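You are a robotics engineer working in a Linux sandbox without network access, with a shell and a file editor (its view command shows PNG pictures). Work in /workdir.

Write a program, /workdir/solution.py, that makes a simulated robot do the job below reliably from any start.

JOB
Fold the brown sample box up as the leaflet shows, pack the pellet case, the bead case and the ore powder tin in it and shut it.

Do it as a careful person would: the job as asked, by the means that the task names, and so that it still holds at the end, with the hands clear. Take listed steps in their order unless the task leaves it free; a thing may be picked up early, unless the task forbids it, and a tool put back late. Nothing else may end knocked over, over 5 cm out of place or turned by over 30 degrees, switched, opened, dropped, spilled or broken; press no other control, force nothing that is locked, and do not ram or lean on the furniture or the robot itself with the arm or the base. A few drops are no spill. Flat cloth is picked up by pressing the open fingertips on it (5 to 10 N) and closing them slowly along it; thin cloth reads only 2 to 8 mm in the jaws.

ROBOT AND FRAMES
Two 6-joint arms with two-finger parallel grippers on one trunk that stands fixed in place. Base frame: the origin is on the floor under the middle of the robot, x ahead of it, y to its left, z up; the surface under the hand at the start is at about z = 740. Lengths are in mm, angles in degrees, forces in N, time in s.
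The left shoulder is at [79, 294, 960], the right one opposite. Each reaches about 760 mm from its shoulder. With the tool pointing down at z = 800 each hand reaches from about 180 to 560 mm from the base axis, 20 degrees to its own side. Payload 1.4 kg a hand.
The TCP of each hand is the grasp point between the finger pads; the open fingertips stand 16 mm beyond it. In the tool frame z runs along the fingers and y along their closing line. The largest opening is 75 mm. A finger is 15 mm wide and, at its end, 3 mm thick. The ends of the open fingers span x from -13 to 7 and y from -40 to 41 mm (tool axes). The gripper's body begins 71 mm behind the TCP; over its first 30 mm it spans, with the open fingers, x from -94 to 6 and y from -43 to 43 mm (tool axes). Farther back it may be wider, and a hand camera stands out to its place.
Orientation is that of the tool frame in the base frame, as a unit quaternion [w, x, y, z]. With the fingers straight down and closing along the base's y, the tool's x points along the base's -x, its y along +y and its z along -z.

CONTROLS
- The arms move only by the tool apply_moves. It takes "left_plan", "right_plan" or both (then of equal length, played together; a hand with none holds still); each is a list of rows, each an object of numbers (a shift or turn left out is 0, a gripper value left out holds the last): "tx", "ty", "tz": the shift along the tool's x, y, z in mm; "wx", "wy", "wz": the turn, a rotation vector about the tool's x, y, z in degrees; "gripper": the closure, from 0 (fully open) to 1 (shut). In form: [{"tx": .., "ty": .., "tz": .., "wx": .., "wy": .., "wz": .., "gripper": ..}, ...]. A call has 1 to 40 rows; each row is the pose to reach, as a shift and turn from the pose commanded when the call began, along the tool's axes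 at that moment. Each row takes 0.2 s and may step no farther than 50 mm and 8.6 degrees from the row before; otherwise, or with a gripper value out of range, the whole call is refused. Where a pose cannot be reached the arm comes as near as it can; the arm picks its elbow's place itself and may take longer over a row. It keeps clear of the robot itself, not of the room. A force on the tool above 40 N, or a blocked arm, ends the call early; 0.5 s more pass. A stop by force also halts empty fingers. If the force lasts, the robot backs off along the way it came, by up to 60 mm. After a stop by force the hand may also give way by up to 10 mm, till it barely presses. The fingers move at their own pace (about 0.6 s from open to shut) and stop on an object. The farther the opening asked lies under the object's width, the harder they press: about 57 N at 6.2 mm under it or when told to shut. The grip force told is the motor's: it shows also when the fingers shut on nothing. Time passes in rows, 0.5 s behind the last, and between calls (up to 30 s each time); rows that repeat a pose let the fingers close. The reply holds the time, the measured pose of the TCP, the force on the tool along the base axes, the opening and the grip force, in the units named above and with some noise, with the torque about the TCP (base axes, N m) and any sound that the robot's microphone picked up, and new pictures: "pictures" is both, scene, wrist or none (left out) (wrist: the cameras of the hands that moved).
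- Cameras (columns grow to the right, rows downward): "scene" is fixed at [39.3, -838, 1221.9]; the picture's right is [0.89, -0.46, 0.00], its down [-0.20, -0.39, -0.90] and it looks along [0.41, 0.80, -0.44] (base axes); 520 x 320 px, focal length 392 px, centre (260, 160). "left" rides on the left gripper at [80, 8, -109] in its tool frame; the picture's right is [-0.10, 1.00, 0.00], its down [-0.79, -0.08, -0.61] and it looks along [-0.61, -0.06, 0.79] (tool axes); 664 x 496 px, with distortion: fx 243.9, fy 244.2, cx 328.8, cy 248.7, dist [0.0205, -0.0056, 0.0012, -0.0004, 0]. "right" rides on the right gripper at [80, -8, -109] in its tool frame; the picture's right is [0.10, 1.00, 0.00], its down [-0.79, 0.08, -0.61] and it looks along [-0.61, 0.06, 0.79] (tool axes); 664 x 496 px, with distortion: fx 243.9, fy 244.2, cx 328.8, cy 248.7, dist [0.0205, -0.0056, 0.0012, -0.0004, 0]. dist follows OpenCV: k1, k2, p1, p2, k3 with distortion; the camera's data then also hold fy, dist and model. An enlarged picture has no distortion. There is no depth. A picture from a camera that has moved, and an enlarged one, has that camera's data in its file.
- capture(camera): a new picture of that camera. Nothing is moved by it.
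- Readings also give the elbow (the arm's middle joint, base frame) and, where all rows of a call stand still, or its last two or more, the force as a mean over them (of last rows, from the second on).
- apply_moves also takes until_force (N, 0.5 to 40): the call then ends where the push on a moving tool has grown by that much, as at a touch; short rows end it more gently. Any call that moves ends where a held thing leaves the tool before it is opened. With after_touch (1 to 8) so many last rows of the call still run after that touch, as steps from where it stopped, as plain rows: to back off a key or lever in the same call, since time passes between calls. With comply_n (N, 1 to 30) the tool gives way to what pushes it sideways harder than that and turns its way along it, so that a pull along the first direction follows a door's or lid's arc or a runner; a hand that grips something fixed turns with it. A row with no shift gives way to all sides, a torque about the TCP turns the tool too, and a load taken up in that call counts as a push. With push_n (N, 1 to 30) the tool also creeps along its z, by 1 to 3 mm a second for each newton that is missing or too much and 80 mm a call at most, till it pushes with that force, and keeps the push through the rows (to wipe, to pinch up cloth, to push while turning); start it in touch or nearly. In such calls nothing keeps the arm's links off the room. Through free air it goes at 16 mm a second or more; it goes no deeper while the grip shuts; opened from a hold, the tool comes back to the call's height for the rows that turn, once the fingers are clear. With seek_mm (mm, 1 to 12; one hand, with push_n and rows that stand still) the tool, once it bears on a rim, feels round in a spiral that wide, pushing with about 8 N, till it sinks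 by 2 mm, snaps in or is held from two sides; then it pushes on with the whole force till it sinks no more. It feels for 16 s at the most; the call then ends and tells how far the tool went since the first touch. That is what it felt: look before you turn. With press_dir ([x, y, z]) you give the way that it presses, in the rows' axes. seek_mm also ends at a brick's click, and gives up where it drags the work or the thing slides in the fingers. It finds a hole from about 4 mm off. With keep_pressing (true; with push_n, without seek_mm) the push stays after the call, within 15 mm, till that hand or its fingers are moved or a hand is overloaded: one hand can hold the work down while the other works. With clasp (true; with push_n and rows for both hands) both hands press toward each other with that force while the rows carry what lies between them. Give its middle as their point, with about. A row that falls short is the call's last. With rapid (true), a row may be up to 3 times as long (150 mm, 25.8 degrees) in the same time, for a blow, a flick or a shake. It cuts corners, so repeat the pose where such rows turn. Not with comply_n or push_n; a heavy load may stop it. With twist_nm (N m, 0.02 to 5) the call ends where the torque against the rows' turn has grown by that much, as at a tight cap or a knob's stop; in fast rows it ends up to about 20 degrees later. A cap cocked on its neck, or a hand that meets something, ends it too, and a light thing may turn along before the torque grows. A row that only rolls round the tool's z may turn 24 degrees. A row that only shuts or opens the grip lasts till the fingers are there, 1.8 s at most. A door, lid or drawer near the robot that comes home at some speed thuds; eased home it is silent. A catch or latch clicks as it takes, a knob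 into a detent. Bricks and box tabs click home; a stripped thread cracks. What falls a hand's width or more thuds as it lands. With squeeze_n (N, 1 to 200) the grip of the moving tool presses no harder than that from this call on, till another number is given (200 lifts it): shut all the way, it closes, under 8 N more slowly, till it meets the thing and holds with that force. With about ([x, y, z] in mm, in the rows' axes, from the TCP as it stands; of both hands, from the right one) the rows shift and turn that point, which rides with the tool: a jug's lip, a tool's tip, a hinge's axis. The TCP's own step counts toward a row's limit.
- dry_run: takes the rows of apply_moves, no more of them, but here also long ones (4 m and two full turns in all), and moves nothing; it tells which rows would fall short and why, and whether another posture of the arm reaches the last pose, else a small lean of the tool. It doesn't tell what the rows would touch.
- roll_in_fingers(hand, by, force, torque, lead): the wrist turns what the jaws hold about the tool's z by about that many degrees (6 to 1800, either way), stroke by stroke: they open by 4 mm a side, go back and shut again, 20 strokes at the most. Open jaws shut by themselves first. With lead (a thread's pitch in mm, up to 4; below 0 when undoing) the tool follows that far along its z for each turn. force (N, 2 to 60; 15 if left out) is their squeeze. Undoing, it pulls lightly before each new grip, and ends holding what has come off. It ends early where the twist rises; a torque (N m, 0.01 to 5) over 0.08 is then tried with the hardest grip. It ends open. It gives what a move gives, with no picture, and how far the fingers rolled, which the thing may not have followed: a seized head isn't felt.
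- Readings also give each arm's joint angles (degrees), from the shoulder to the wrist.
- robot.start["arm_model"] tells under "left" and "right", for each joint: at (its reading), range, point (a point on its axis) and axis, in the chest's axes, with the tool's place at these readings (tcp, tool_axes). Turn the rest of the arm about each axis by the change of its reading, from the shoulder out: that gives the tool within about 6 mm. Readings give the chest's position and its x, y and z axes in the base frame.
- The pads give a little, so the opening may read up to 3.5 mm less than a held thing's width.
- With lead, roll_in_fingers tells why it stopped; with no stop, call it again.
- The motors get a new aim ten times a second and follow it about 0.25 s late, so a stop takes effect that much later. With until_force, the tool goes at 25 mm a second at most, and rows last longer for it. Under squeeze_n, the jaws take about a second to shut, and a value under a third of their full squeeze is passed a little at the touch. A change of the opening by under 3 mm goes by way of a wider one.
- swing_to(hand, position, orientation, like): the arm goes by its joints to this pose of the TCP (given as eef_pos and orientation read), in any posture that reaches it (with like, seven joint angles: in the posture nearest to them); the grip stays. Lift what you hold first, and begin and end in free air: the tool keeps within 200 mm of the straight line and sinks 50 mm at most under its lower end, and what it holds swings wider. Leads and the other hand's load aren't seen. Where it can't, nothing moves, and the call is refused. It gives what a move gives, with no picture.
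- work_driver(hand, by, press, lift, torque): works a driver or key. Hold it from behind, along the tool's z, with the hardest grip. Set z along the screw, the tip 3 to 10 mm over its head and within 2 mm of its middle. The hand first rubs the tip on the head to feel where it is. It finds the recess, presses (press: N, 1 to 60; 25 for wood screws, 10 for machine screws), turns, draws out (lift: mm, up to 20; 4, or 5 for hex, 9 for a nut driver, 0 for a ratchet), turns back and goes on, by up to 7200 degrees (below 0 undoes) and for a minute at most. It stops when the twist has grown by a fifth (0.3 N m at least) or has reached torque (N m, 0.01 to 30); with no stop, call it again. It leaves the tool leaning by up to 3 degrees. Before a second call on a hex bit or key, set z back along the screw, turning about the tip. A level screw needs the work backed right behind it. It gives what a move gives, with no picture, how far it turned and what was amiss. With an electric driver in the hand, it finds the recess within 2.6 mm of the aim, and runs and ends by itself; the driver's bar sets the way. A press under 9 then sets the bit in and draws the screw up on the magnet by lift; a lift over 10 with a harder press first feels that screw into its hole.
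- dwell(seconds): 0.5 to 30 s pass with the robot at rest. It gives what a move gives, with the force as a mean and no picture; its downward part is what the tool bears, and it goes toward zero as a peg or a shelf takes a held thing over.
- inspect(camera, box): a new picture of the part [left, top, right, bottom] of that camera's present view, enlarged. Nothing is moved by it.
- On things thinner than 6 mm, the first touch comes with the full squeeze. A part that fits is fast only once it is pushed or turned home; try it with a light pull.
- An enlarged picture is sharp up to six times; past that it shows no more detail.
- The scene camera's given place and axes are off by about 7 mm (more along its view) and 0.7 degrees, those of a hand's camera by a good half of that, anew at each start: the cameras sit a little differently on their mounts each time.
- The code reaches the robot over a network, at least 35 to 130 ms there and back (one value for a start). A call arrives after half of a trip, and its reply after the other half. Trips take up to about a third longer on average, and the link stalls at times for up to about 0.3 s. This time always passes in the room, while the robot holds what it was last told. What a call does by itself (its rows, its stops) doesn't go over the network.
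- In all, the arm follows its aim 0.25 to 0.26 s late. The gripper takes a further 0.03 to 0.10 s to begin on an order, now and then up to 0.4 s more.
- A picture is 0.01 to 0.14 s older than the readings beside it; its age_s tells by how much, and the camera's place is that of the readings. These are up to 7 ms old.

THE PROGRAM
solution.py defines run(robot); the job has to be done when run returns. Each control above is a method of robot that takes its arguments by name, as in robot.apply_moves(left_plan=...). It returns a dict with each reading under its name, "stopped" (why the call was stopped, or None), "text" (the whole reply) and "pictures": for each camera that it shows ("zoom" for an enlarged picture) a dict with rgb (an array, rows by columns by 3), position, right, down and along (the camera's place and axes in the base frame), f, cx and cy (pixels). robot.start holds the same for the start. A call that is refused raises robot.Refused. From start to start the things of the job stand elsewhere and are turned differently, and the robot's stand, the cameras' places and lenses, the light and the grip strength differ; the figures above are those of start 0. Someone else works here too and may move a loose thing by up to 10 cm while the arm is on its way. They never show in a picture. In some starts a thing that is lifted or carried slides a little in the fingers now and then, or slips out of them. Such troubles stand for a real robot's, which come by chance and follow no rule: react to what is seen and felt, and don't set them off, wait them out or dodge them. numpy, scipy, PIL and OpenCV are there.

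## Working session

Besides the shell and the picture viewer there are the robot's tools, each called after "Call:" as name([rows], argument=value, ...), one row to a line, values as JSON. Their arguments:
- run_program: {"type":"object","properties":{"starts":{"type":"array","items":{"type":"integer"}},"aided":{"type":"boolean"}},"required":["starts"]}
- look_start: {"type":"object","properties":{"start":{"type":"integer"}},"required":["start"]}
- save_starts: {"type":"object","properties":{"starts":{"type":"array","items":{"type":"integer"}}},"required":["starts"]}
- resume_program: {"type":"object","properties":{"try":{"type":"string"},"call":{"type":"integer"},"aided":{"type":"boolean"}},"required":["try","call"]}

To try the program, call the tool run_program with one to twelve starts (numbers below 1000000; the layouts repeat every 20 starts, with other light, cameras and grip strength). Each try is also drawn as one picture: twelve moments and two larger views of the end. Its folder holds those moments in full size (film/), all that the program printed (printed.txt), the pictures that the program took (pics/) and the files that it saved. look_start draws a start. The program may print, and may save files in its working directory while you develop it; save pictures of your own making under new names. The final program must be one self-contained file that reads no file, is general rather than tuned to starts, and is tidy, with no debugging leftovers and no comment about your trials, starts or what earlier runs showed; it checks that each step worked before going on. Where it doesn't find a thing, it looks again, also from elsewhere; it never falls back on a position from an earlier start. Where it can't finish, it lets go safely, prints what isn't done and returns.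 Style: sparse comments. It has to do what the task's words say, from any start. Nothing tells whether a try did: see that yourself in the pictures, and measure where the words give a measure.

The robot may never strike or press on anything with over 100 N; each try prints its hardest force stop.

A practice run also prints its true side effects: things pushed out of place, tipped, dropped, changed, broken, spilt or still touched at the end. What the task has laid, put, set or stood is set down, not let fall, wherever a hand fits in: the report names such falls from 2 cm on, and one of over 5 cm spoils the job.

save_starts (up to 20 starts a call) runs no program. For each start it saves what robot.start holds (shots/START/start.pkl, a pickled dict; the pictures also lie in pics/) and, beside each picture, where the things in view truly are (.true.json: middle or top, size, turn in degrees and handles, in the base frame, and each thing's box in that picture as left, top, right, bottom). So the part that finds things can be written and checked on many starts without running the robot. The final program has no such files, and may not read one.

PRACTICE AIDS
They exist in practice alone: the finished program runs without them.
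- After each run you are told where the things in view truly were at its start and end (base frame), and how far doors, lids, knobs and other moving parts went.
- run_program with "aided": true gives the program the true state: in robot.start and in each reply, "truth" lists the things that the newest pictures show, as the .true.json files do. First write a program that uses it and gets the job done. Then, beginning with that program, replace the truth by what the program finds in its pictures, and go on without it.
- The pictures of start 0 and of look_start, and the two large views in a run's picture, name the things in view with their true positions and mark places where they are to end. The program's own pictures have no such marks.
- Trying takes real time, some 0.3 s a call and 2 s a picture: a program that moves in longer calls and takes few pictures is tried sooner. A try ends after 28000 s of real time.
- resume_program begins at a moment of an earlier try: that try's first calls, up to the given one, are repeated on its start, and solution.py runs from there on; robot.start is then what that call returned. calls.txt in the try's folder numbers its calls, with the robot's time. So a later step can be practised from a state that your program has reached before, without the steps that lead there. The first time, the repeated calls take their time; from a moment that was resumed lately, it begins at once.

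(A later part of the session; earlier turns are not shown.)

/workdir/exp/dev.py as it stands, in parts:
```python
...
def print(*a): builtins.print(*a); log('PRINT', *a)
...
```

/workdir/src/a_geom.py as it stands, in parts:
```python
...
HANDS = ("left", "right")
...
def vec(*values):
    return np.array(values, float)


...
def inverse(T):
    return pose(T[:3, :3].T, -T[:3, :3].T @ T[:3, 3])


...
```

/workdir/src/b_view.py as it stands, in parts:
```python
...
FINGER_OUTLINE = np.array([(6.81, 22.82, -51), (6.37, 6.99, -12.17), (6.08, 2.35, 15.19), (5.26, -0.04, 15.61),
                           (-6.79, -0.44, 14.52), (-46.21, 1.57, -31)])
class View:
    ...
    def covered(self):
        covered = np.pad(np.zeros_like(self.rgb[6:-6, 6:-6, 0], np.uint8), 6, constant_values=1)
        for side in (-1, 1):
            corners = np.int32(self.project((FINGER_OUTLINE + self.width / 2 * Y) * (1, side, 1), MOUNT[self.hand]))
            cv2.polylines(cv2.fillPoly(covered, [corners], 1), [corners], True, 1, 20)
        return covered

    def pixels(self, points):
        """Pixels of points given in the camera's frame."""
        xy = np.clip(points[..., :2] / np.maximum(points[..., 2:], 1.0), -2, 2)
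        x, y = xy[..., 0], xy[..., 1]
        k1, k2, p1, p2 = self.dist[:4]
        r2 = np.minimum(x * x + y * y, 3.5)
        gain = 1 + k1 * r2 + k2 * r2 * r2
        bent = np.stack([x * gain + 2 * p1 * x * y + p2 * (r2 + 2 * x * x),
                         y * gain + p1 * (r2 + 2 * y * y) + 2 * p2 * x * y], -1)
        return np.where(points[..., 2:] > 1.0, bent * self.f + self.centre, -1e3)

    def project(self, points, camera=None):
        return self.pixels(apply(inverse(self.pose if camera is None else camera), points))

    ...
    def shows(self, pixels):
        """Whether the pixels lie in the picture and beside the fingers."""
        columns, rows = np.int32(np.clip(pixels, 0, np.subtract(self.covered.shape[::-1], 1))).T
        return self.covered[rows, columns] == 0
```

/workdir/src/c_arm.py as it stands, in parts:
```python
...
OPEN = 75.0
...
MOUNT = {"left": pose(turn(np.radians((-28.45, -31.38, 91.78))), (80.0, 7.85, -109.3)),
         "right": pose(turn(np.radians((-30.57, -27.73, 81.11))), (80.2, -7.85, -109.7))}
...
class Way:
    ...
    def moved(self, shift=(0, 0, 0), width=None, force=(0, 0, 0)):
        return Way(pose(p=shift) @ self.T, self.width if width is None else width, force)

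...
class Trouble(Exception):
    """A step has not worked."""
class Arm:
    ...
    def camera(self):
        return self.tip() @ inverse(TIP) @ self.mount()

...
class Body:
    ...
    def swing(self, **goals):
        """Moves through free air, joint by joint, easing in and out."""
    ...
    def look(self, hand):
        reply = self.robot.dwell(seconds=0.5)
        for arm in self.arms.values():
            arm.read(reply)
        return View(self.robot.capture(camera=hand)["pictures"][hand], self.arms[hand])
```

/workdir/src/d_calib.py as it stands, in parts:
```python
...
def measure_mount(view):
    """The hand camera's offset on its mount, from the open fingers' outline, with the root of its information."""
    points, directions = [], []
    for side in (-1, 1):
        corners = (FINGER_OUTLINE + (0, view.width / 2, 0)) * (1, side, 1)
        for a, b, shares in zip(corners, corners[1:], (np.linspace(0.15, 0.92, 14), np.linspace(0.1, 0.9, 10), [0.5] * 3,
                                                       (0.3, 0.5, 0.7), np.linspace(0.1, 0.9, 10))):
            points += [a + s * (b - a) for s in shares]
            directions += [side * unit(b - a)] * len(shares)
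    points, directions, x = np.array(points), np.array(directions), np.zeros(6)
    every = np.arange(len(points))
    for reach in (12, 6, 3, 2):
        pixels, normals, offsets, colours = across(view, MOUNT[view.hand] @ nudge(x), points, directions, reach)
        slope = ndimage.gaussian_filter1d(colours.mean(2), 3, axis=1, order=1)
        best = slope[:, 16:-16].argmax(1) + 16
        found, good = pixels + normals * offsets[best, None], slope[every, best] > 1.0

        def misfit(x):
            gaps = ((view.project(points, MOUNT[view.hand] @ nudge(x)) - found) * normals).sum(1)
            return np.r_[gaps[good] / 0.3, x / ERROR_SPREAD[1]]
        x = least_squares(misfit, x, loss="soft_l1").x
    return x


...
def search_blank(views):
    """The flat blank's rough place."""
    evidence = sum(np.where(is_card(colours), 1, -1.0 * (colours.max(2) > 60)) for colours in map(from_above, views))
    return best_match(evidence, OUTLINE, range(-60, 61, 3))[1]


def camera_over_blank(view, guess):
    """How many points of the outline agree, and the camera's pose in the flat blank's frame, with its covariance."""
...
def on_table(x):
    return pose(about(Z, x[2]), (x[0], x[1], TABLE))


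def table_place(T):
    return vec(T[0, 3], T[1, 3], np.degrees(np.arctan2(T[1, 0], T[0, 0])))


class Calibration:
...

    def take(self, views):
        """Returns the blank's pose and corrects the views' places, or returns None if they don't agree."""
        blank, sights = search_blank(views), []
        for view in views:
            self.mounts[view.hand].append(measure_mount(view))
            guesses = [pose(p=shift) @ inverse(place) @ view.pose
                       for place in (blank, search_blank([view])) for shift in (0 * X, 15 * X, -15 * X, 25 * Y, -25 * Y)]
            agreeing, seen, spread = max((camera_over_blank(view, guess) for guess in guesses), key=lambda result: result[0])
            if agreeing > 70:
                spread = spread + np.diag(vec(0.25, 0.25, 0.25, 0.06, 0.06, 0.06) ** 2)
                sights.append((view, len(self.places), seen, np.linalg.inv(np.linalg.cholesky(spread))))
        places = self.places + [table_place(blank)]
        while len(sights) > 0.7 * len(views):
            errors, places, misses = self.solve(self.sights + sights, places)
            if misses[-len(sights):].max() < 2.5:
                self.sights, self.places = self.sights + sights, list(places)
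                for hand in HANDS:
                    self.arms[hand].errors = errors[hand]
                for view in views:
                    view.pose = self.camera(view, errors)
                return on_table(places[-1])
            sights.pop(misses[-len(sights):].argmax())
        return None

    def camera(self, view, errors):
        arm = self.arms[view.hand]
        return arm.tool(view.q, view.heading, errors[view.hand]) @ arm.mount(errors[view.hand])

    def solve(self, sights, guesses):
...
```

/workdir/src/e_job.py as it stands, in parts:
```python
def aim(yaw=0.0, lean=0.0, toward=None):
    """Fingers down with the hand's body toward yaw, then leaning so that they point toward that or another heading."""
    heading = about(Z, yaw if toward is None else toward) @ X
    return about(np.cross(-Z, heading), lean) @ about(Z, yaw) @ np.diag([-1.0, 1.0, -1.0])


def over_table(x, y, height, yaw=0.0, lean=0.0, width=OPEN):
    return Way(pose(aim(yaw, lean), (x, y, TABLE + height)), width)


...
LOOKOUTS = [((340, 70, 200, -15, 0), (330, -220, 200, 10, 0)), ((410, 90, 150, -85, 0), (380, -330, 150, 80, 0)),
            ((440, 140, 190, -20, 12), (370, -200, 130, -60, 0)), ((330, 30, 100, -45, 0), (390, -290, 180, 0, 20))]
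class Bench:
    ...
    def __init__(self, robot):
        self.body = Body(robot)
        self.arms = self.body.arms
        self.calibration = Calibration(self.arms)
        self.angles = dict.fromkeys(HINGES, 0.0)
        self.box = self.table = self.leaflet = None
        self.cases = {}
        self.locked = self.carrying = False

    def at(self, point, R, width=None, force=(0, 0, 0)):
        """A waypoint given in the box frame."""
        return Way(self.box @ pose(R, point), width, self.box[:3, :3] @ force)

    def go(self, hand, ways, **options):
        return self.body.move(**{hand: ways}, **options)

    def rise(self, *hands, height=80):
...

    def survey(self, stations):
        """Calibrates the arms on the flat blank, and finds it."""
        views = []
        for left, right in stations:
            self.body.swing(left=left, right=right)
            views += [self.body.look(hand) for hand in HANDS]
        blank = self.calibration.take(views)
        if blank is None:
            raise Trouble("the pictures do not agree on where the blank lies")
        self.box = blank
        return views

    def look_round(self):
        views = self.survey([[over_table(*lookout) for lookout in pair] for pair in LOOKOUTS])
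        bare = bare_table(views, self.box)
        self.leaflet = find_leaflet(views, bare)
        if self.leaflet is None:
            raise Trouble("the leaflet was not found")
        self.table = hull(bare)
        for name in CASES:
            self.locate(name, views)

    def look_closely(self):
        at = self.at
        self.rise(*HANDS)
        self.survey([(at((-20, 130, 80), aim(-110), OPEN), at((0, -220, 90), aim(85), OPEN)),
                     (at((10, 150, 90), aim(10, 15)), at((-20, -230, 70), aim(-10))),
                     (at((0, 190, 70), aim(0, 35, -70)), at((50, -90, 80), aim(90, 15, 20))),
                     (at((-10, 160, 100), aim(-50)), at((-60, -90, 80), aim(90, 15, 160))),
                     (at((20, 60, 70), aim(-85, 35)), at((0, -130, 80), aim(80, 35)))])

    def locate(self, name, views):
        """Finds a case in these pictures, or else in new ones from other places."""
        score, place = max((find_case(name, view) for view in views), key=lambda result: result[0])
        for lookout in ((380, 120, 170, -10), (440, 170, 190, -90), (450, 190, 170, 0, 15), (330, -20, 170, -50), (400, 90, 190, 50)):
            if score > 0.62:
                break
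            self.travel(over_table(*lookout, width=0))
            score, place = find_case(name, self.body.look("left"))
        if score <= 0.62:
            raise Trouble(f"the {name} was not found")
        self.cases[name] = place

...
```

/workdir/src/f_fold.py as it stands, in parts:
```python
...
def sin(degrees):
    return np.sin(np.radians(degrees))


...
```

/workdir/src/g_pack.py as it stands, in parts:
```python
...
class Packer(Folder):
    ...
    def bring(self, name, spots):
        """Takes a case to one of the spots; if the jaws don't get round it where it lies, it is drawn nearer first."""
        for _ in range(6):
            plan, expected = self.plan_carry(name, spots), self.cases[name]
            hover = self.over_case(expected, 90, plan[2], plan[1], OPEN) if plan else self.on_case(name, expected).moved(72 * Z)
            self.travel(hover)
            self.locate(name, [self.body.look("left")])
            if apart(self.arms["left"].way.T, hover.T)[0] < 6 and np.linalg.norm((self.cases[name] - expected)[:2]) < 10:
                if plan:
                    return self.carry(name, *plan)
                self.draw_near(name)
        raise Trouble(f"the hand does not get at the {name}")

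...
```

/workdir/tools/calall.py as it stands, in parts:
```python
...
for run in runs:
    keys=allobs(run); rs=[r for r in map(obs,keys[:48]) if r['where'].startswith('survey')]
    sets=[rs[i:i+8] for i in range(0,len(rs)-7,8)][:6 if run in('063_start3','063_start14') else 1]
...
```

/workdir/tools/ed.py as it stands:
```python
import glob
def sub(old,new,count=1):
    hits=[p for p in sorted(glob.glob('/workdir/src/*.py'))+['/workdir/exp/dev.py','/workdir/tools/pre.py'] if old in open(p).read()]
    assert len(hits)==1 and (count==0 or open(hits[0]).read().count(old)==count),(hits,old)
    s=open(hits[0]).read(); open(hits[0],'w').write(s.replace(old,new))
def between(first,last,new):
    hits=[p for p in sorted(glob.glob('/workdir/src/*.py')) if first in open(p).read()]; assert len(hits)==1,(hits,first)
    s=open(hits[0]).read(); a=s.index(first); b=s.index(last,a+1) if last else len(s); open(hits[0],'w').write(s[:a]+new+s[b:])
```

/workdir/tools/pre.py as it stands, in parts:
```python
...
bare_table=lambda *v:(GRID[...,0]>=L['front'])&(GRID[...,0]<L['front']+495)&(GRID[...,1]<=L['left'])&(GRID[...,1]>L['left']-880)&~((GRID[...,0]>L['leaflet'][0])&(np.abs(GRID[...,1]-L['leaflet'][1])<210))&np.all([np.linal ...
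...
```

View /workdir/pics/v.png

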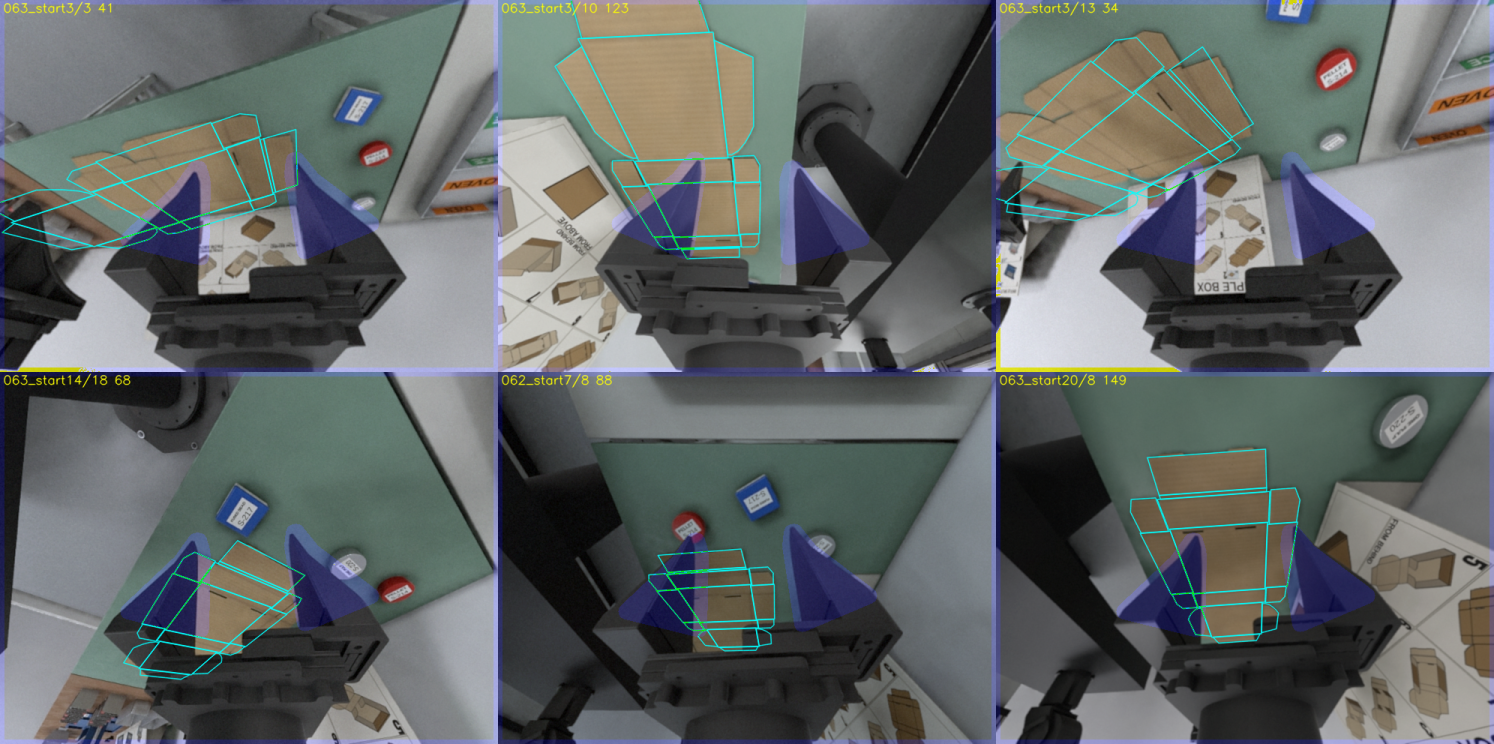

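```bash
cd /workdir && PYTHONPATH=tools python3 - <<'E'
from ed import *
between('''        for side in (-1, 1):
            corners = np.int32(self.project((FINGER''','''    def pixels''','''        covered[345:, 215:445] = 1
        for side in (-1, 1):
            corners = self.project((FINGER_OUTLINE + self.width / 2 * Y) * (1, side, 1), MOUNT[self.hand])
            corners = cv2.convexHull(np.int32(np.vstack([corners, corners[0] + (20 * side, 40), corners[-1] + (0, 150)])))
            cv2.polylines(cv2.fillPoly(covered, [corners], 1), [corners], True, 1, 20)
        return covered

''')
sub("beside the fingers.","beside the gripper.")
between('''    def take(self, views):''','''    def camera(self, view, errors):''','''    def sight(self, view, blank):
        agreeing, seen, spread = max((camera_over_blank(view, inverse(place) @ view.pose) for place in (blank, search_blank([view]))),
                                     key=lambda result: result[0])
        if agreeing > 70:
            spread = spread + np.diag(vec(0.25, 0.25, 0.25, 0.06, 0.06, 0.06) ** 2)
            return view, len(self.places), seen, np.linalg.inv(np.linalg.cholesky(spread))

    def take(self, views):
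        """Returns the blank's pose and corrects the views' places, or returns None if they don't agree."""
        for view in views:
            self.mounts[view.hand].append(measure_mount(view))
        blank = search_blank(views)
        for _ in range(2):
            sights = list(filter(None, (self.sight(view, blank) for view in views)))
            while sights:
                errors, places, misses = self.solve(self.sights + sights, self.places + [table_place(blank)])
                if misses[-len(sights):].max() < 1.5:
                    break
                sights.pop(misses[-len(sights):].argmax())
            else:
                return None
            blank = on_table(places[-1])
            for view in views:
                view.pose = self.camera(view, errors)
        if len(sights) > 0.7 * len(views):
            self.sights, self.places = self.sights + sights, list(places)
            for hand in HANDS:
                self.arms[hand].errors = errors[hand]
            return blank

''')
between('''    def survey(self, stations):''','''        bare = bare_table(''','''    def tour(self, stations, shift=(0, 0, 0)):
        views = []
        for left, right in stations:
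            self.body.swing(left=left.moved(shift), right=right.moved(shift))
            views += [self.body.look(hand) for hand in HANDS]
        return views

    def calibrate(self, views):
        """Calibrates the arms on the flat blank, and finds it."""
        blank = self.calibration.take(views)
        if blank is None:
            raise Trouble("the pictures do not agree on where the blank lies")
        self.box = blank

    def look_round(self):
        first, *others = [[over_table(*lookout) for lookout in pair] for pair in LOOKOUTS]
        views = self.tour([first], self.detour)
        toward_blank = np.clip(search_blank(views)[:3, 3] - (400, -110, 0), (0, -90, 0), (70, 0, 0))
        views += self.tour(others, self.detour + toward_blank)
        self.calibrate(views)
''')
between('''        self.survey([(at((-20, 130''','''    def locate(''','''        self.calibrate(self.tour([(at((-20, 130, 80), aim(-110), OPEN), at((0, -220, 90), aim(85), OPEN)),
                                  (at((10, 150, 90), aim(10, 15)), at((-20, -230, 70), aim(-10))),
                                  (at((0, 190, 70), aim(0, 35, -70)), at((50, -90, 80), aim(90, 15, 20))),
                                  (at((-10, 160, 100), aim(-50)), at((-60, -90, 80), aim(90, 15, 160))),
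                                  (at((20, 60, 70), aim(-85, 35)), at((0, -130, 80), aim(80, 35)))], self.detour))

''')
sub('''        self.locked = self.carrying = False

''','''        self.locked = self.carrying = False
        self.attempt = 0

    @property
    def detour(self):
        """A shift of the lookouts, so that each attempt at a step sees things from elsewhere."""
        return vec(0, 18 * sin(120 * self.attempt), 8 * self.attempt)

''')
sub("        for _ in range(6):\n            try:\n                step()","        for job.attempt in range(6):\n            try:\n                step()")
E
sed -i "s/startswith('survey')/startswith(('survey','tour'))/" tools/calall.py; grep -n "def moved" -A6 src/c_arm.py; python3 tools/calall.py
```

```text
44:    def moved(self, shift=(0, 0, 0), width=None, force=(0, 0, 0)):
45-        return Way(pose(p=shift) @ self.T, self.width if width is None else width, force)
46-
47-    def balls(self):
48-        """Centres and radii of balls that cover the hand."""
49-        finger = FINGER_BALLS + (0, self.width / 2, 0, 0)
50-        balls = np.vstack([finger, finger * (1, -1, 1, 1), HAND_BALLS])
054_start0 [387. -86.] e [ 3.2 -0.8  0.1] | 0.2 0.4 0.2 0.3 0.2 0.2 0.1 0.2 | 2 0.2 0.4 0.2 0.3 0.2 0.2 0.1 0.2 | leaflet [5. 5.] 7s
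054_start2 [ 371. -190.] e [-5.3  0.7 -0.3] | 0.6 0.1 3.9 0.2 0.9 0.1 0.8 0.2 | 4 0.2 0.1 --- 0.2 0.1 0.1 0.2 0.2 | leaflet [-5.  0.] 9s
056_start11 [ 459. -218.] e [-15.8  -5.6  -0.4] | 2.1 0.2 7.0 0.3 1.7 0.2 --- 0.1 | 4 0.2 0.2 --- 0.3 0.1 0.2 --- 0.2 | leaflet [-15.   0.] 8s
056_start20 [387. -86.] e [ 3.  -1.1  0.1] | 0.3 0.4 0.4 0.3 0.4 0.2 0.2 0.3 | 2 0.3 0.3 0.4 0.3 0.3 0.1 0.1 0.3 | leaflet [5. 5.] 9s
056_start4 [ 467. -110.] e [ 0.4 -0.6  0.5] | 1.4 0.2 1.1 0.4 1.3 0.3 4.0 0.3 | 4 0.3 0.2 0.3 0.4 0.3 0.2 --- 0.3 | leaflet [ 5. 10.] 8s
056_start6 [279. -68.] e [-9.3  3.   0.3] | 0.2 0.1 0.4 0.3 0.2 0.2 0.2 0.2 | 2 0.2 0.1 0.4 0.3 0.2 0.2 0.2 0.3 | leaflet [-5. 10.] 7s
059_start20 [387. -86.] e [ 3.1 -1.   0.1] | 0.3 0.4 0.4 0.3 0.4 0.2 0.2 0.3 | 2 0.3 0.3 0.4 0.3 0.3 0.1 0.1 0.3 | leaflet [5. 5.] 8s
062_start1 [ 354. -124.] e [-2.   4.8  0.8] | 0.2 0.7 0.3 0.6 0.4 0.4 0.3 0.3 | 2 0.2 0.7 0.3 0.6 0.4 0.4 0.3 0.3 | leaflet [-2.5 20. ] 7s
062_start11 [ 459. -218.] e [-15.8  -4.2  -0.3] | 0.1 0.3 --- 0.2 0.1 0.2 --- 0.3 | 2 0.1 0.3 --- 0.2 0.1 0.2 --- 0.3 | leaflet [-15.   5.] 6s
062_start12 [ 419. -179.] e [-5.3 -2.7 -0.7] | 0.1 0.3 --- 0.4 0.3 0.2 0.1 0.2 | 2 0.1 0.3 --- 0.4 0.3 0.2 0.1 0.2 | leaflet [-10.  -5.] 6s
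062_start4 [ 467. -110.] e [-0.5 -0.9  0.7] | 2.5 0.2 1.8 0.4 1.8 0.4 6.8 0.3 | 4 0.3 0.2 0.3 0.4 0.3 0.3 --- 0.2 | leaflet [ 5. 10.] 9s
062_start6 [279. -68.] e [-9.4  4.5  0.5] | 0.3 0.2 0.4 0.4 0.2 0.3 0.4 0.4 | 2 0.3 0.2 0.4 0.4 0.2 0.3 0.4 0.3 | leaflet [-5. 10.] 6s
062_start7 [ 357. -219.] e [-23.    1.8  -0.5] | 2.0 0.3 14.0 0.4 1.8 0.2 3.3 0.3 | 3 0.4 0.3 0.4 0.4 0.7 0.3 0.1 0.2 | leaflet [-25.   0.] 7s
063_start13 [ 319. -229.] e [-5.1  0.3 -0.5] | 0.4 0.3 0.6 0.3 0.5 0.3 0.3 0.3 | 2 0.4 0.3 0.5 0.3 0.5 0.3 0.3 0.3 | leaflet [-5.  0.] 6s
063_start14 [ 463. -212.] e [-8.8  0.5 -0.5] | 0.4 2.1 0.2 2.5 0.1 7.2 --- 1.4 | 4 0.3 0.3 0.2 0.3 0.1 --- --- 0.1 | leaflet [-7.5  5. ] 7s
063_start14 [ 463. -212.] e None | 0.4 2.7 --- 3.7 0.3 8.6 --- 1.7 | 4 0.4 0.3 --- 0.5 0.3 --- --- 0.4 | leaflet None 6s
063_start14 [ 463. -212.] e [-8.5 -0.8 -0.2] | 0.6 0.3 --- 0.4 0.5 0.5 --- 0.2 | 2 0.6 0.3 --- 0.4 0.5 0.5 --- 0.2 | leaflet [-2.5  5. ] 6s
063_start20 [387. -86.] e [ 2.9 -0.7 -0.1] | 0.3 0.3 0.5 0.3 0.3 0.2 0.2 0.2 | 2 0.3 0.3 0.5 0.3 0.3 0.2 0.2 0.2 | leaflet [5. 5.] 6s
063_start3 [ 512. -112.] e [ 12.3 -17.5  -1.8] | --- 0.2 0.2 0.4 --- 0.3 0.3 0.2 | 2 0.3 0.3 0.5 0.3 0.2 0.2 0.5 0.2 | leaflet [ 12.5 -15. ] 5s
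063_start3 [ 512. -112.] e [ 11.7 -17.5  -1.7] | --- 0.4 0.2 0.5 --- 0.3 0.3 0.2 | 2 0.5 0.4 0.6 0.5 0.3 0.2 0.4 0.2 | leaflet [ 12.5 -10. ] 5s
063_start3 [ 512. -112.] e [ 11.  -18.1  -2. ] | --- 0.2 0.2 0.4 --- 0.3 0.4 0.2 | 2 0.5 0.5 0.5 1.0 0.3 0.3 0.5 0.2 | leaflet [  7.5 -20. ] 5s
```

```bash
cd /workdir && cat tools/strokes.py | head -30; python3 tools/strokes.py 063 | cut -c1-230; grep -n "def prise" -A22 runs/062_start1/solution.py | cut -c1-170
```

```text
import sys,glob,re
for d in sorted(glob.glob(f'/workdir/runs/{sys.argv[1]}*')):
    out=[d.split('/')[-1]]; last=None; n=0
    for l in open(d+'/all.txt'):
        if m:=re.search(r'measure:\d+ r \[ *([\d.]+).* d[\d.inf]+ .*?(\w+)=(-?\d+)(\(-?\d+\))?$',l.strip()):
            if m[2]!=last: out.append(f'\n  {m[2]}@{float(m[1]):.0f}:'); last=m[2]; n=0
            n+=1
            if n<8: out.append(f'{m[3]}{m[4] or ""}')
        elif n<8 and (m:=re.search(r'(prise|curl):\d+ r .* w ([\d.]+) g (\d+)',l)):
            if float(m[2])<73 or int(m[3])>2: out.append(f'<{float(m[2]):.0f}/{m[3]}>')
        elif 'PRINT While' in l: out.append('!'+l.split(':')[1][:26])
    print(*out)
063_start13 
  FS@338: -0(0) <54/8> <3/0> 15(15) <51/2> <48/9> <42/13> <2/56> <2/56> 74(74) 
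  NS@363: 2(1) <53/2> <48/11> 20(18) <53/6> <46/10> <37/9> <2/56> <2/56> 74(73) 
  flap@357: -0(0) <48/5> <41/12> 18(18) <49/6> <39/12> <29/8> <2/56> <2/56> 75(73) <15/0> 88(87) 
  FW@351: -1(1) <46/3> <41/14> 4(18) <47/3> <39/8> 28(30) <41/5> <3/18> 65(65) <13/0> 66(67) 66(67) <13/1> 75(75) 
  NW@387: 1(1) <46/5> <28/0> 15(15) <47/7> <38/12> 28(27) <41/4> <33/12> <21/7> <2/29> <2/28> 70(71) <15/1> 85(82) ! the box does not look as  ! the left hand does not ho ! the left hand does not ho ! the left hand does not ho ! t
063_start14 ! the leaflet was not found ! the leaflet was not found ! the leaflet was not found ! the leaflet was not found ! the leaflet was not found
063_start20 
  FS@381: -0(0) <53/5> <0/1> -1(0) <54/6> <48/14> 16(17) <52/0> <47/13> <46/14> <2/57> <2/57> 74(74) 
  NS@372: 7(1) <52/3> <24/0> 8(5) <53/2> <48/11> 22(21) <54/5> <46/9> <38/12> <2/57> <2/57> 73(72) 
  flap@376: -0(0) <45/4> <41/13> 18(17) <42/3> <39/13> <30/10> <2/57> <2/57> 75(73) <14/0> 89(88) 
  FW@380: -1(0) <46/3> <41/13> 17(18) <50/6> <39/11> <36/10> <2/57> <2/57> 71(73) <15/0> 79(83) <15/0> 89(88) 
  NW@400: 1(1) <47/4> <17/0> 7(6) <47/9> <18/0> 11(12) <46/7> <40/9> 26(25) <44/4> <36/9> <27/9> <2/57> <2/57> 71(71) <15/0> 88(83) ! the left hand does not ho ! the box does not look as  ! the left hand does not ho ! the left han
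063_start3 ! the pictures do not agree ! the pictures do not agree ! the pictures do not agree ! the pictures do not agree ! the pictures do not agree
1065:    def prise(self, name):
1066-        """Bends a panel up: the inner finger stands in the crease, and the edge sticks to the outer pad while the hand tilts."""
1067-        out, up = self.edge(name)
1068-        length, bite, level = np.hypot(out, up), min(up + 1, 42), -3.5 if up < 10 else -1
1069-        jaws = self.straddle(name, 5, level, out + 13)
1070-
1071-        def stage(tilt, span, press):
1072-            climbed = np.linspace(0, length - bite, 100)  # the inner fingertip's way up the panel
1073-            lead = np.degrees(np.arcsin(np.minimum(bite / (length - climbed), 1)))
1074-            k = np.abs((length - climbed) * cos(lead) - span).argmin()
1075-            turned = tilt + lead[k]
1076-            return jaws.at(-climbed[k] * cos(turned), CARD + climbed[k] * sin(turned), tilt, span, 0, press, pull=-press / 6)
1077-        pinch = jaws.at(5, CARD, level, out + 5, 0, 12, share=0.75, pull=-2)
1078-        self.go("right", [jaws.at(5, CARD, level, out + 13, press=10), pinch], hold=2, squeeze_n=5)
1079-        if self.arms["right"].width < out - 6:
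1080-            return self.go("right", [pinch.moved(width=out + 13), jaws.at(10, 70, 0, 74, 74)])
1081-        self.go("right", [stage(tilt, out, press) for tilt, press in ((2, 17), (12, 17), (22, 17), (32, 15), (42, 11))], speed=40, squeeze_n=12)
1082-        span = self.arms["right"].width
1083-        if bite < 13 or abs(span - out) > 8 or self.arms["right"].grip_force < 3:
1084-            return self.go("right", [jaws.at(10, CARD + 2, 42, 74, 74), jaws.at(10, CARD + 4, 42, 74), jaws.at(10, 70, 0, 74)], speed=80)
1085-        ways = [stage(42, span, 6) for span in np.linspace(span, 0, max(2, int(span / 4.5) + 1))[1:]]
1086-        self.go("right", ways[0])
1087-        bent = stage(47, 0, 6)
```

```bash
cd /workdir && cat src/c_arm.py
```

```text
TABLE = 740.0
OPEN = 75.0
TIP = pose(p=(0, 0, 16))
MOUNT = {"left": pose(turn(np.radians((-28.45, -31.38, 91.78))), (80.0, 7.85, -109.3)),
         "right": pose(turn(np.radians((-30.57, -27.73, 81.11))), (80.2, -7.85, -109.7))}
STIFFNESS = np.radians(vec(80, 80, 80, 10, 10, 10))  # N m per degree
FRICTION = vec(0.28, 0.8, 0.6, 0.5, 0.5, 0.45)  # degrees by which a joint trails its command
ERROR_SPREAD = np.array([
    (1.0, 1.0, 1.0, 2.5, 2.5, 2.5),  # joint zeros
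    (2.5, 2.5, 5.0, 0.3, 0.3, 0.3),  # camera mount
    (3.0, 3.0, 3.0, 0.8, 0.8, 0.01),  # arm base
    (0.01, 0.08, 0.2, 0.4, 0.4, 0.01),  # sag per N m
    (0.1, 0.03, 0.03, 0.05, 0.1, 0.1),  # backlash
    (1.0, 1.0, 1.0, 1.0, 1.0, 0.5)])  # gain in percent
ERROR_MEAN = np.zeros((6, 6))
ERROR_MEAN[3] = (0, 0.08, 0.2, 0.4, 0.4, 0)
ERROR_MEAN[4] = (0.1, 0, 0, 0, 0.03, 0.05)

# Balls (x, y, z, radius) that cover one finger and the rest of the hand, in the tool frame.
FINGER_BALLS = np.array([(3, 0, 13, 3), (-3, 0, 13, 3), (2, 1, 4, 4), (-10, 1, 4, 4), (2, 2, -6, 4), (-19, 1, -6, 4),
                         (0, 4, -18, 6), (-15, 4, -18, 5), (-29, 2, -18, 4), (-2, 8, -32, 8), (-22, 7, -32, 7),
                         (-42, 4, -32, 6), (-5, 13, -49, 11), (-30, 12, -50, 11), (-60, 8, -48, 9), (-88, 8, -56, 9)], float)
HAND_BALLS = np.array([(x, y, -72, 15) for x in (-9, -34, -58, -83) for y in (-27, 0, 27)]
                      + [(-44, 0, z, 31) for z in (-100, -130, -160)] + [(-85, 0, -98, 16)]
                      + [(x, 0, -122, 7) for x in (0, 20, 40, 60)] + [(88, 0, -120, 24), (-44, 0, -195, 65)], float)


def nudge(x):
    return pose(turn(np.radians(x[3:6])), x[:3])


class Way:
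    """A waypoint: the fingertips' pose, the opening, and the force (N) and moment (N m) to exert there."""

    def __init__(self, T, width=None, force=(0, 0, 0), moment=(0, 0, 0)):
        self.T, self.width, self.force, self.moment = T, width, vec(*force), vec(*moment)

    def toward(self, other, s):
        return Way(blend(self.T, other.T, s), self.width if other.width is None else other.width,
                   self.force + s * (other.force - self.force), self.moment + s * (other.moment - self.moment))

    def moved(self, shift=(0, 0, 0), width=None, force=(0, 0, 0)):
        return Way(pose(p=shift) @ self.T, self.width if width is None else width, force)

    def balls(self):
        """Centres and radii of balls that cover the hand."""
        finger = FINGER_BALLS + (0, self.width / 2, 0, 0)
        balls = np.vstack([finger, finger * (1, -1, 1, 1), HAND_BALLS])
        return apply(self.T @ inverse(TIP), balls[:, :3]), balls[:, 3]


class Trouble(Exception):
    """A step has not worked."""


class Arm:
    """One arm: where its fingertips truly are, and what to command so that they get somewhere."""

    def __init__(self, start, hand):
        self.hand = hand
        self.chain = Chain(start, hand)
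        self.errors = ERROR_MEAN.copy()
        self.sent = self.wanted = self.chain.at.copy()
        self.heading, self.checks = np.zeros(6), 10
        self.read(start)
        self.way = Way(self.tip(), self.width)

    def read(self, reply):
        self.q = read_joints(reply, self.hand)
        self.width = reply[self.hand + "_width"]
        self.grip_force = reply[self.hand + "_grasp_force"]

    def weight_torque(self, q):
        T, points, axes = self.chain.forward(q)
        centres = np.array([points[0], (points[1] + points[2]) / 2, (points[2] + points[3]) / 2,
                            (points[3] + points[4]) / 2, points[5], apply(T, (-44, 0, -90))])
        weights = 0.00981 * vec(0, 1.4, 1.0, 0.45, 0.35, 0.6)
        beyond = np.triu(np.ones((6, 6))) * weights
        levers = beyond @ centres - beyond.sum(1)[:, None] * points
        return axes[:, 1] * levers[:, 0] - axes[:, 0] * levers[:, 1]

    def bend(self, q, heading, errors):
        middle = vec(20, 40, 80, 50, 90, 0)
        return errors[0] + errors[3] * self.weight_torque(q) - errors[4] * heading + errors[5] * (q - middle) / 100

    def stand(self, errors):
        shoulder = pose(p=self.chain.points[0])
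        return shoulder @ nudge(errors[2]) @ inverse(shoulder)

    def tool(self, q, heading, errors):
        return self.stand(errors) @ self.chain.forward(q + self.bend(q, heading, errors))[0]

    def tip(self):
        lag = self.sent - self.q
        load = STIFFNESS * (lag - np.clip(lag, -FRICTION, FRICTION))
        return self.tool(self.q - self.errors[3] * load / 2, self.heading, self.errors) @ TIP

    def mount(self, errors=None):
        return MOUNT[self.hand] @ nudge((self.errors if errors is None else errors)[1])

    def camera(self):
        return self.tip() @ inverse(TIP) @ self.mount()

    def joints_for(self, T, near):
        goal = inverse(self.stand(self.errors)) @ T @ inverse(TIP)
        bend = self.bend(near, np.zeros(6), self.errors)
        links, miss = self.chain.solve(goal, near + bend, bend)
        return links - self.bend(links - bend, np.zeros(6), self.errors), miss

    def reach(self, T):
        return min((self.joints_for(T, np.r_[self.wanted[:5], roll]) for roll in (-80, 0, 80)), key=lambda result: result[1])

    def command(self, q, way):
        """Joint command that brings the motors to q against friction and the force."""
        self.heading = np.clip(self.heading + (q - self.wanted) / 0.15, -1, 1)
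        self.wanted = q
        T, points, axes = self.chain.forward(q)
        torque = np.cross(axes, (T @ TIP)[:3, 3] - points) @ way.force / 1000 + axes @ way.moment
        lead = torque * (1 / STIFFNESS + self.errors[3] / 2)
        lead /= max(1, np.abs(lead).max() / 9.5, abs(lead[1:4].sum()) / 17)  # more would count as a blocked arm
        low, high = self.chain.limits.T
        command = np.clip(q + FRICTION * self.heading + lead, low + 0.5, high - 0.5)
        shift, angle = apart(self.chain.forward(self.sent)[0], self.chain.forward(command)[0])
        return self.sent + (command - self.sent) / max(1, shift / 46, angle / 8)

    def halt(self):
        """After a stop the robot's command lies near the measured pose."""
        self.sent = self.wanted = self.q
        self.way, self.checks = Way(self.tip(), self.way.width), 0

    def recall(self):
        """In free air the readings show where the command lies."""
        self.checks += 1
        self.sent = self.sent + (self.q + FRICTION * self.heading - self.sent) / min(self.checks + 0.3, 20)


class Body:
    """Both arms, moved by the true poses of their fingertips."""

    def __init__(self, robot):
        self.robot = robot
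        self.arms = {hand: Arm(robot.start, hand) for hand in HANDS}

    def play(self, rows, **options):
        """rows: for each hand a list of (joint angles, waypoint)."""
        count = max(map(len, rows.values()))
        rows = {hand: some + some[-1:] * (count - len(some)) for hand, some in rows.items()}
        first = 0
        while first < count:
            plans = {}
            for hand, some in rows.items():
                arm = self.arms[hand]
                origin = inverse(arm.chain.forward(arm.sent)[0])
                plans[hand + "_plan"] = []
                for q, way in some[first:first + 40]:
                    arm.sent, arm.way = arm.command(q, way), way
                    step = origin @ arm.chain.forward(arm.sent)[0]
                    values = *step[:3, 3], *np.degrees(turn_of(step[:3, :3])), np.clip(1 - way.width / OPEN, 0, 1)
                    plans[hand + "_plan"].append(dict(zip(("tx", "ty", "tz", "wx", "wy", "wz", "gripper"), map(float, values))))
            try:
                reply = self.robot.apply_moves(**plans, **options)
            except self.robot.Refused:
                reply = {**self.robot.dwell(seconds=0.5), "stopped": "refused"}
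            for arm in self.arms.values():
                arm.read(reply)
            if reply["stopped"] or "as far as" in reply["text"]:
                for hand in rows:
                    self.arms[hand].halt()
                if "left the tool" not in (reply["stopped"] or ""):
                    raise Trouble("an arm was held up")
                first += int(re.search(r"\d+", reply["stopped"])[0])
            else:
                first += 40
        return reply

    def move(self, speed=60, hold=0, **options):
        """Straight moves through the waypoints given as left= and right=, in step with each other."""
        paths = {hand: options.pop(hand) for hand in HANDS if hand in options}
        paths = {hand: path if isinstance(path, list) else [path] for hand, path in paths.items()}
        rows = {hand: [(self.arms[hand].wanted, self.arms[hand].way)] for hand in paths}
        for k in range(max(map(len, paths.values()))):
            legs = {hand: (rows[hand][-1][1], path[min(k, len(path) - 1)]) for hand, path in paths.items()}
            count = 1
            for a, b in legs.values():
                shift, angle = apart(a.T, b.T)
                count = max(count, shift / (0.2 * speed), angle / min(5, 0.1 * speed), np.linalg.norm(a.force - b.force) / 3)
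            count = int(np.ceil(count))
            for hand, (a, b) in legs.items():
                for s in np.arange(1, count + 1) / count:
                    way = a.toward(b, s)
                    q, miss = self.arms[hand].joints_for(way.T, rows[hand][-1][0])
                    if miss > 16:
                        raise Trouble(f"the {hand} hand cannot reach {way.T[:3, 3].round()}")
                    rows[hand].append((q, way))
        return self.play({hand: some[1:] + some[-1:] * hold for hand, some in rows.items()}, **options)

    def swing(self, **goals):
        """Moves through free air, joint by joint, easing in and out."""
        rows = {}
        for hand, way in goals.items():
            arm = self.arms[hand]
            q, miss = arm.reach(way.T)
            if miss > 9:
                raise Trouble(f"the {hand} hand cannot reach {way.T[:3, 3].round()}")
            way = Way(way.T, arm.way.width if way.width is None else way.width)
            poses = [arm.chain.forward(arm.wanted + s * (q - arm.wanted))[0] for s in np.linspace(0, 1, 9)]
            shift, angle = 8 * np.max([apart(a, b) for a, b in zip(poses, poses[1:])], axis=0)
            count = int(max(shift / 21, angle / 4)) + 3
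            eased = (1 - np.cos(np.pi * np.arange(1, count + 1) / count)) / 2
            rows[hand] = [(arm.wanted + s * (q - arm.wanted), way) for s in eased]
        self.play(rows)
        for hand in goals:
            self.arms[hand].recall()

    def look(self, hand):
        reply = self.robot.dwell(seconds=0.5)
        for arm in self.arms.values():
            arm.read(reply)
        return View(self.robot.capture(camera=hand)["pictures"][hand], self.arms[hand])
```

```bash
cd /workdir && python3 - <<'E'
import glob,re,numpy as np,collections
np.set_printoptions(precision=2,suppress=True,linewidth=200)
D=collections.defaultdict(list)
for f in glob.glob('runs/063*/all.txt'):
    for l in open(f):
        m=re.match(r'#\d+ t\d+ (\w+:\d+) ([lr]) \[(.*?)\] e \[(.*?)\] r\d+ F',l)
        if m: D[m[1],m[2]].append([float(x) for x in m[4].split()])
for k,v in D.items():
    if len(v)>=6 and k[0].split(':')[0] in('straddle','measure','hold_side','fold_ear','carry','travel','curl'): print(k,len(v),np.mean(v,0),np.std(v,0))
R=[l.split() for f in glob.glob('runs/063*/joints.txt') for l in open(f)]
for sel in (('straddle',),('measure','travel','survey','rise')):
    A=np.array([[float(x) for x in r[3:]] for r in R if r[1].split(':')[0] in sel and abs(float(r[-1]))<0.1])
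    q,sent,wanted,h=A[:,:6],A[:,6:12],A[:,12:18],A[:,18:24]
    lag=(sent-q)
    print(sel,len(A))
    for s in (1,-1): print(s,*[f'{lag[h[:,j]*s>.99,j].mean():.2f}±{lag[h[:,j]*s>.99,j].std():.2f}({(h[:,j]*s>.99).sum()})' for j in range(6)])
E
```

```text
('travel:949', 'l') 24 [-0.55 -1.44 -1.22] [1.51 1.96 1.84]
('carry:1432', 'l') 8 [-1.16 -2.    1.95] [1.89 2.24 6.37]
('carry:1433', 'l') 8 [-0.05 -2.14  0.8 ] [2.98 2.39 6.26]
('carry:1443', 'l') 7 [-1.07 -0.43 -1.33] [1.46 3.01 1.14]
('carry:1447', 'l') 7 [-2.41  0.07  0.39] [2.25 2.49 3.44]
('carry:1450', 'l') 7 [-0.44 -1.7  -2.5 ] [1.05 3.22 4.66]
('measure:1114', 'r') 47 [-0.21  0.16 -0.27] [2.25 1.11 2.65]
('straddle:1066', 'r') 35 [-1.79 -0.31 -1.35] [1.02 1.4  0.98]
('straddle:1067', 'r') 35 [-2.39 -0.35 -0.53] [1.26 1.48 0.76]
('hold_side:1138', 'l') 6 [-0.78  0.22 -1.45] [0.89 1.84 1.8 ]
('hold_side:1139', 'l') 6 [-0.85 -0.23 -1.17] [0.67 1.9  1.39]
('hold_side:1140', 'l') 6 [-0.23 -1.4  -0.4 ] [1.96 2.38 1.2 ]
('hold_side:1142', 'l') 6 [-0.45  0.02 -2.42] [2.01 1.93 1.08]
('hold_side:1138', 'r') 6 [0.17 0.47 0.85] [0.58 0.43 0.42]
('hold_side:1139', 'r') 6 [-2.12  0.3  -0.37] [1.19 0.64 0.85]
('hold_side:1140', 'r') 6 [-0.88  1.   -0.45] [1.16 0.26 0.79]
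('hold_side:1142', 'r') 6 [-0.97 -0.15 -1.87] [0.95 0.47 0.92]
('curl:1107', 'r') 9 [-2.51  0.64 -1.  ] [6.69 2.7  0.59]
('curl:1108', 'r') 9 [-0.94  0.93 -1.62] [4.5  1.12 4.59]
('travel:951', 'l') 8 [-2.33 -2.63 -1.64] [3.15 1.81 4.49]
('straddle',) 35
1 0.19±0.07(11) 0.64±0.24(35) 0.36±0.17(32) nan±nan(0) 0.32±0.23(15) 0.31±0.08(11)
-1 -0.22±0.03(3) nan±nan(0) nan±nan(0) -0.35±0.26(35) -0.25±0.11(12) -0.40±0.06(4)
('measure', 'travel', 'survey', 'rise') 205
1 0.26±0.11(51) 0.71±0.71(67) 0.55±0.44(76) 0.37±0.52(128) 0.39±0.27(57) 0.41±0.16(60)
-1 -0.24±0.12(110) -0.88±0.39(127) -0.53±0.90(121) -0.38±0.24(71) -0.26±0.19(69) -0.31±0.19(104)<stdin>:16: RuntimeWarning: Mean of empty slice.
numpy/_core/_methods.py:144: RuntimeWarning: invalid value encountered in scalar divide
  ret = ret.dtype.type(ret / rcount)
numpy/_core/_methods.py:222: RuntimeWarning: Degrees of freedom <= 0 for slice
  ret = _var(a, axis=axis, dtype=dtype, out=out, ddof=ddof,
numpy/_core/_methods.py:180: RuntimeWarning: invalid value encountered in divide
  arrmean = um.true_divide(arrmean, div, out=arrmean,
numpy/_core/_methods.py:214: RuntimeWarning: invalid value encountered in scalar divide
  ret = ret.dtype.type(ret / rcount)
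```

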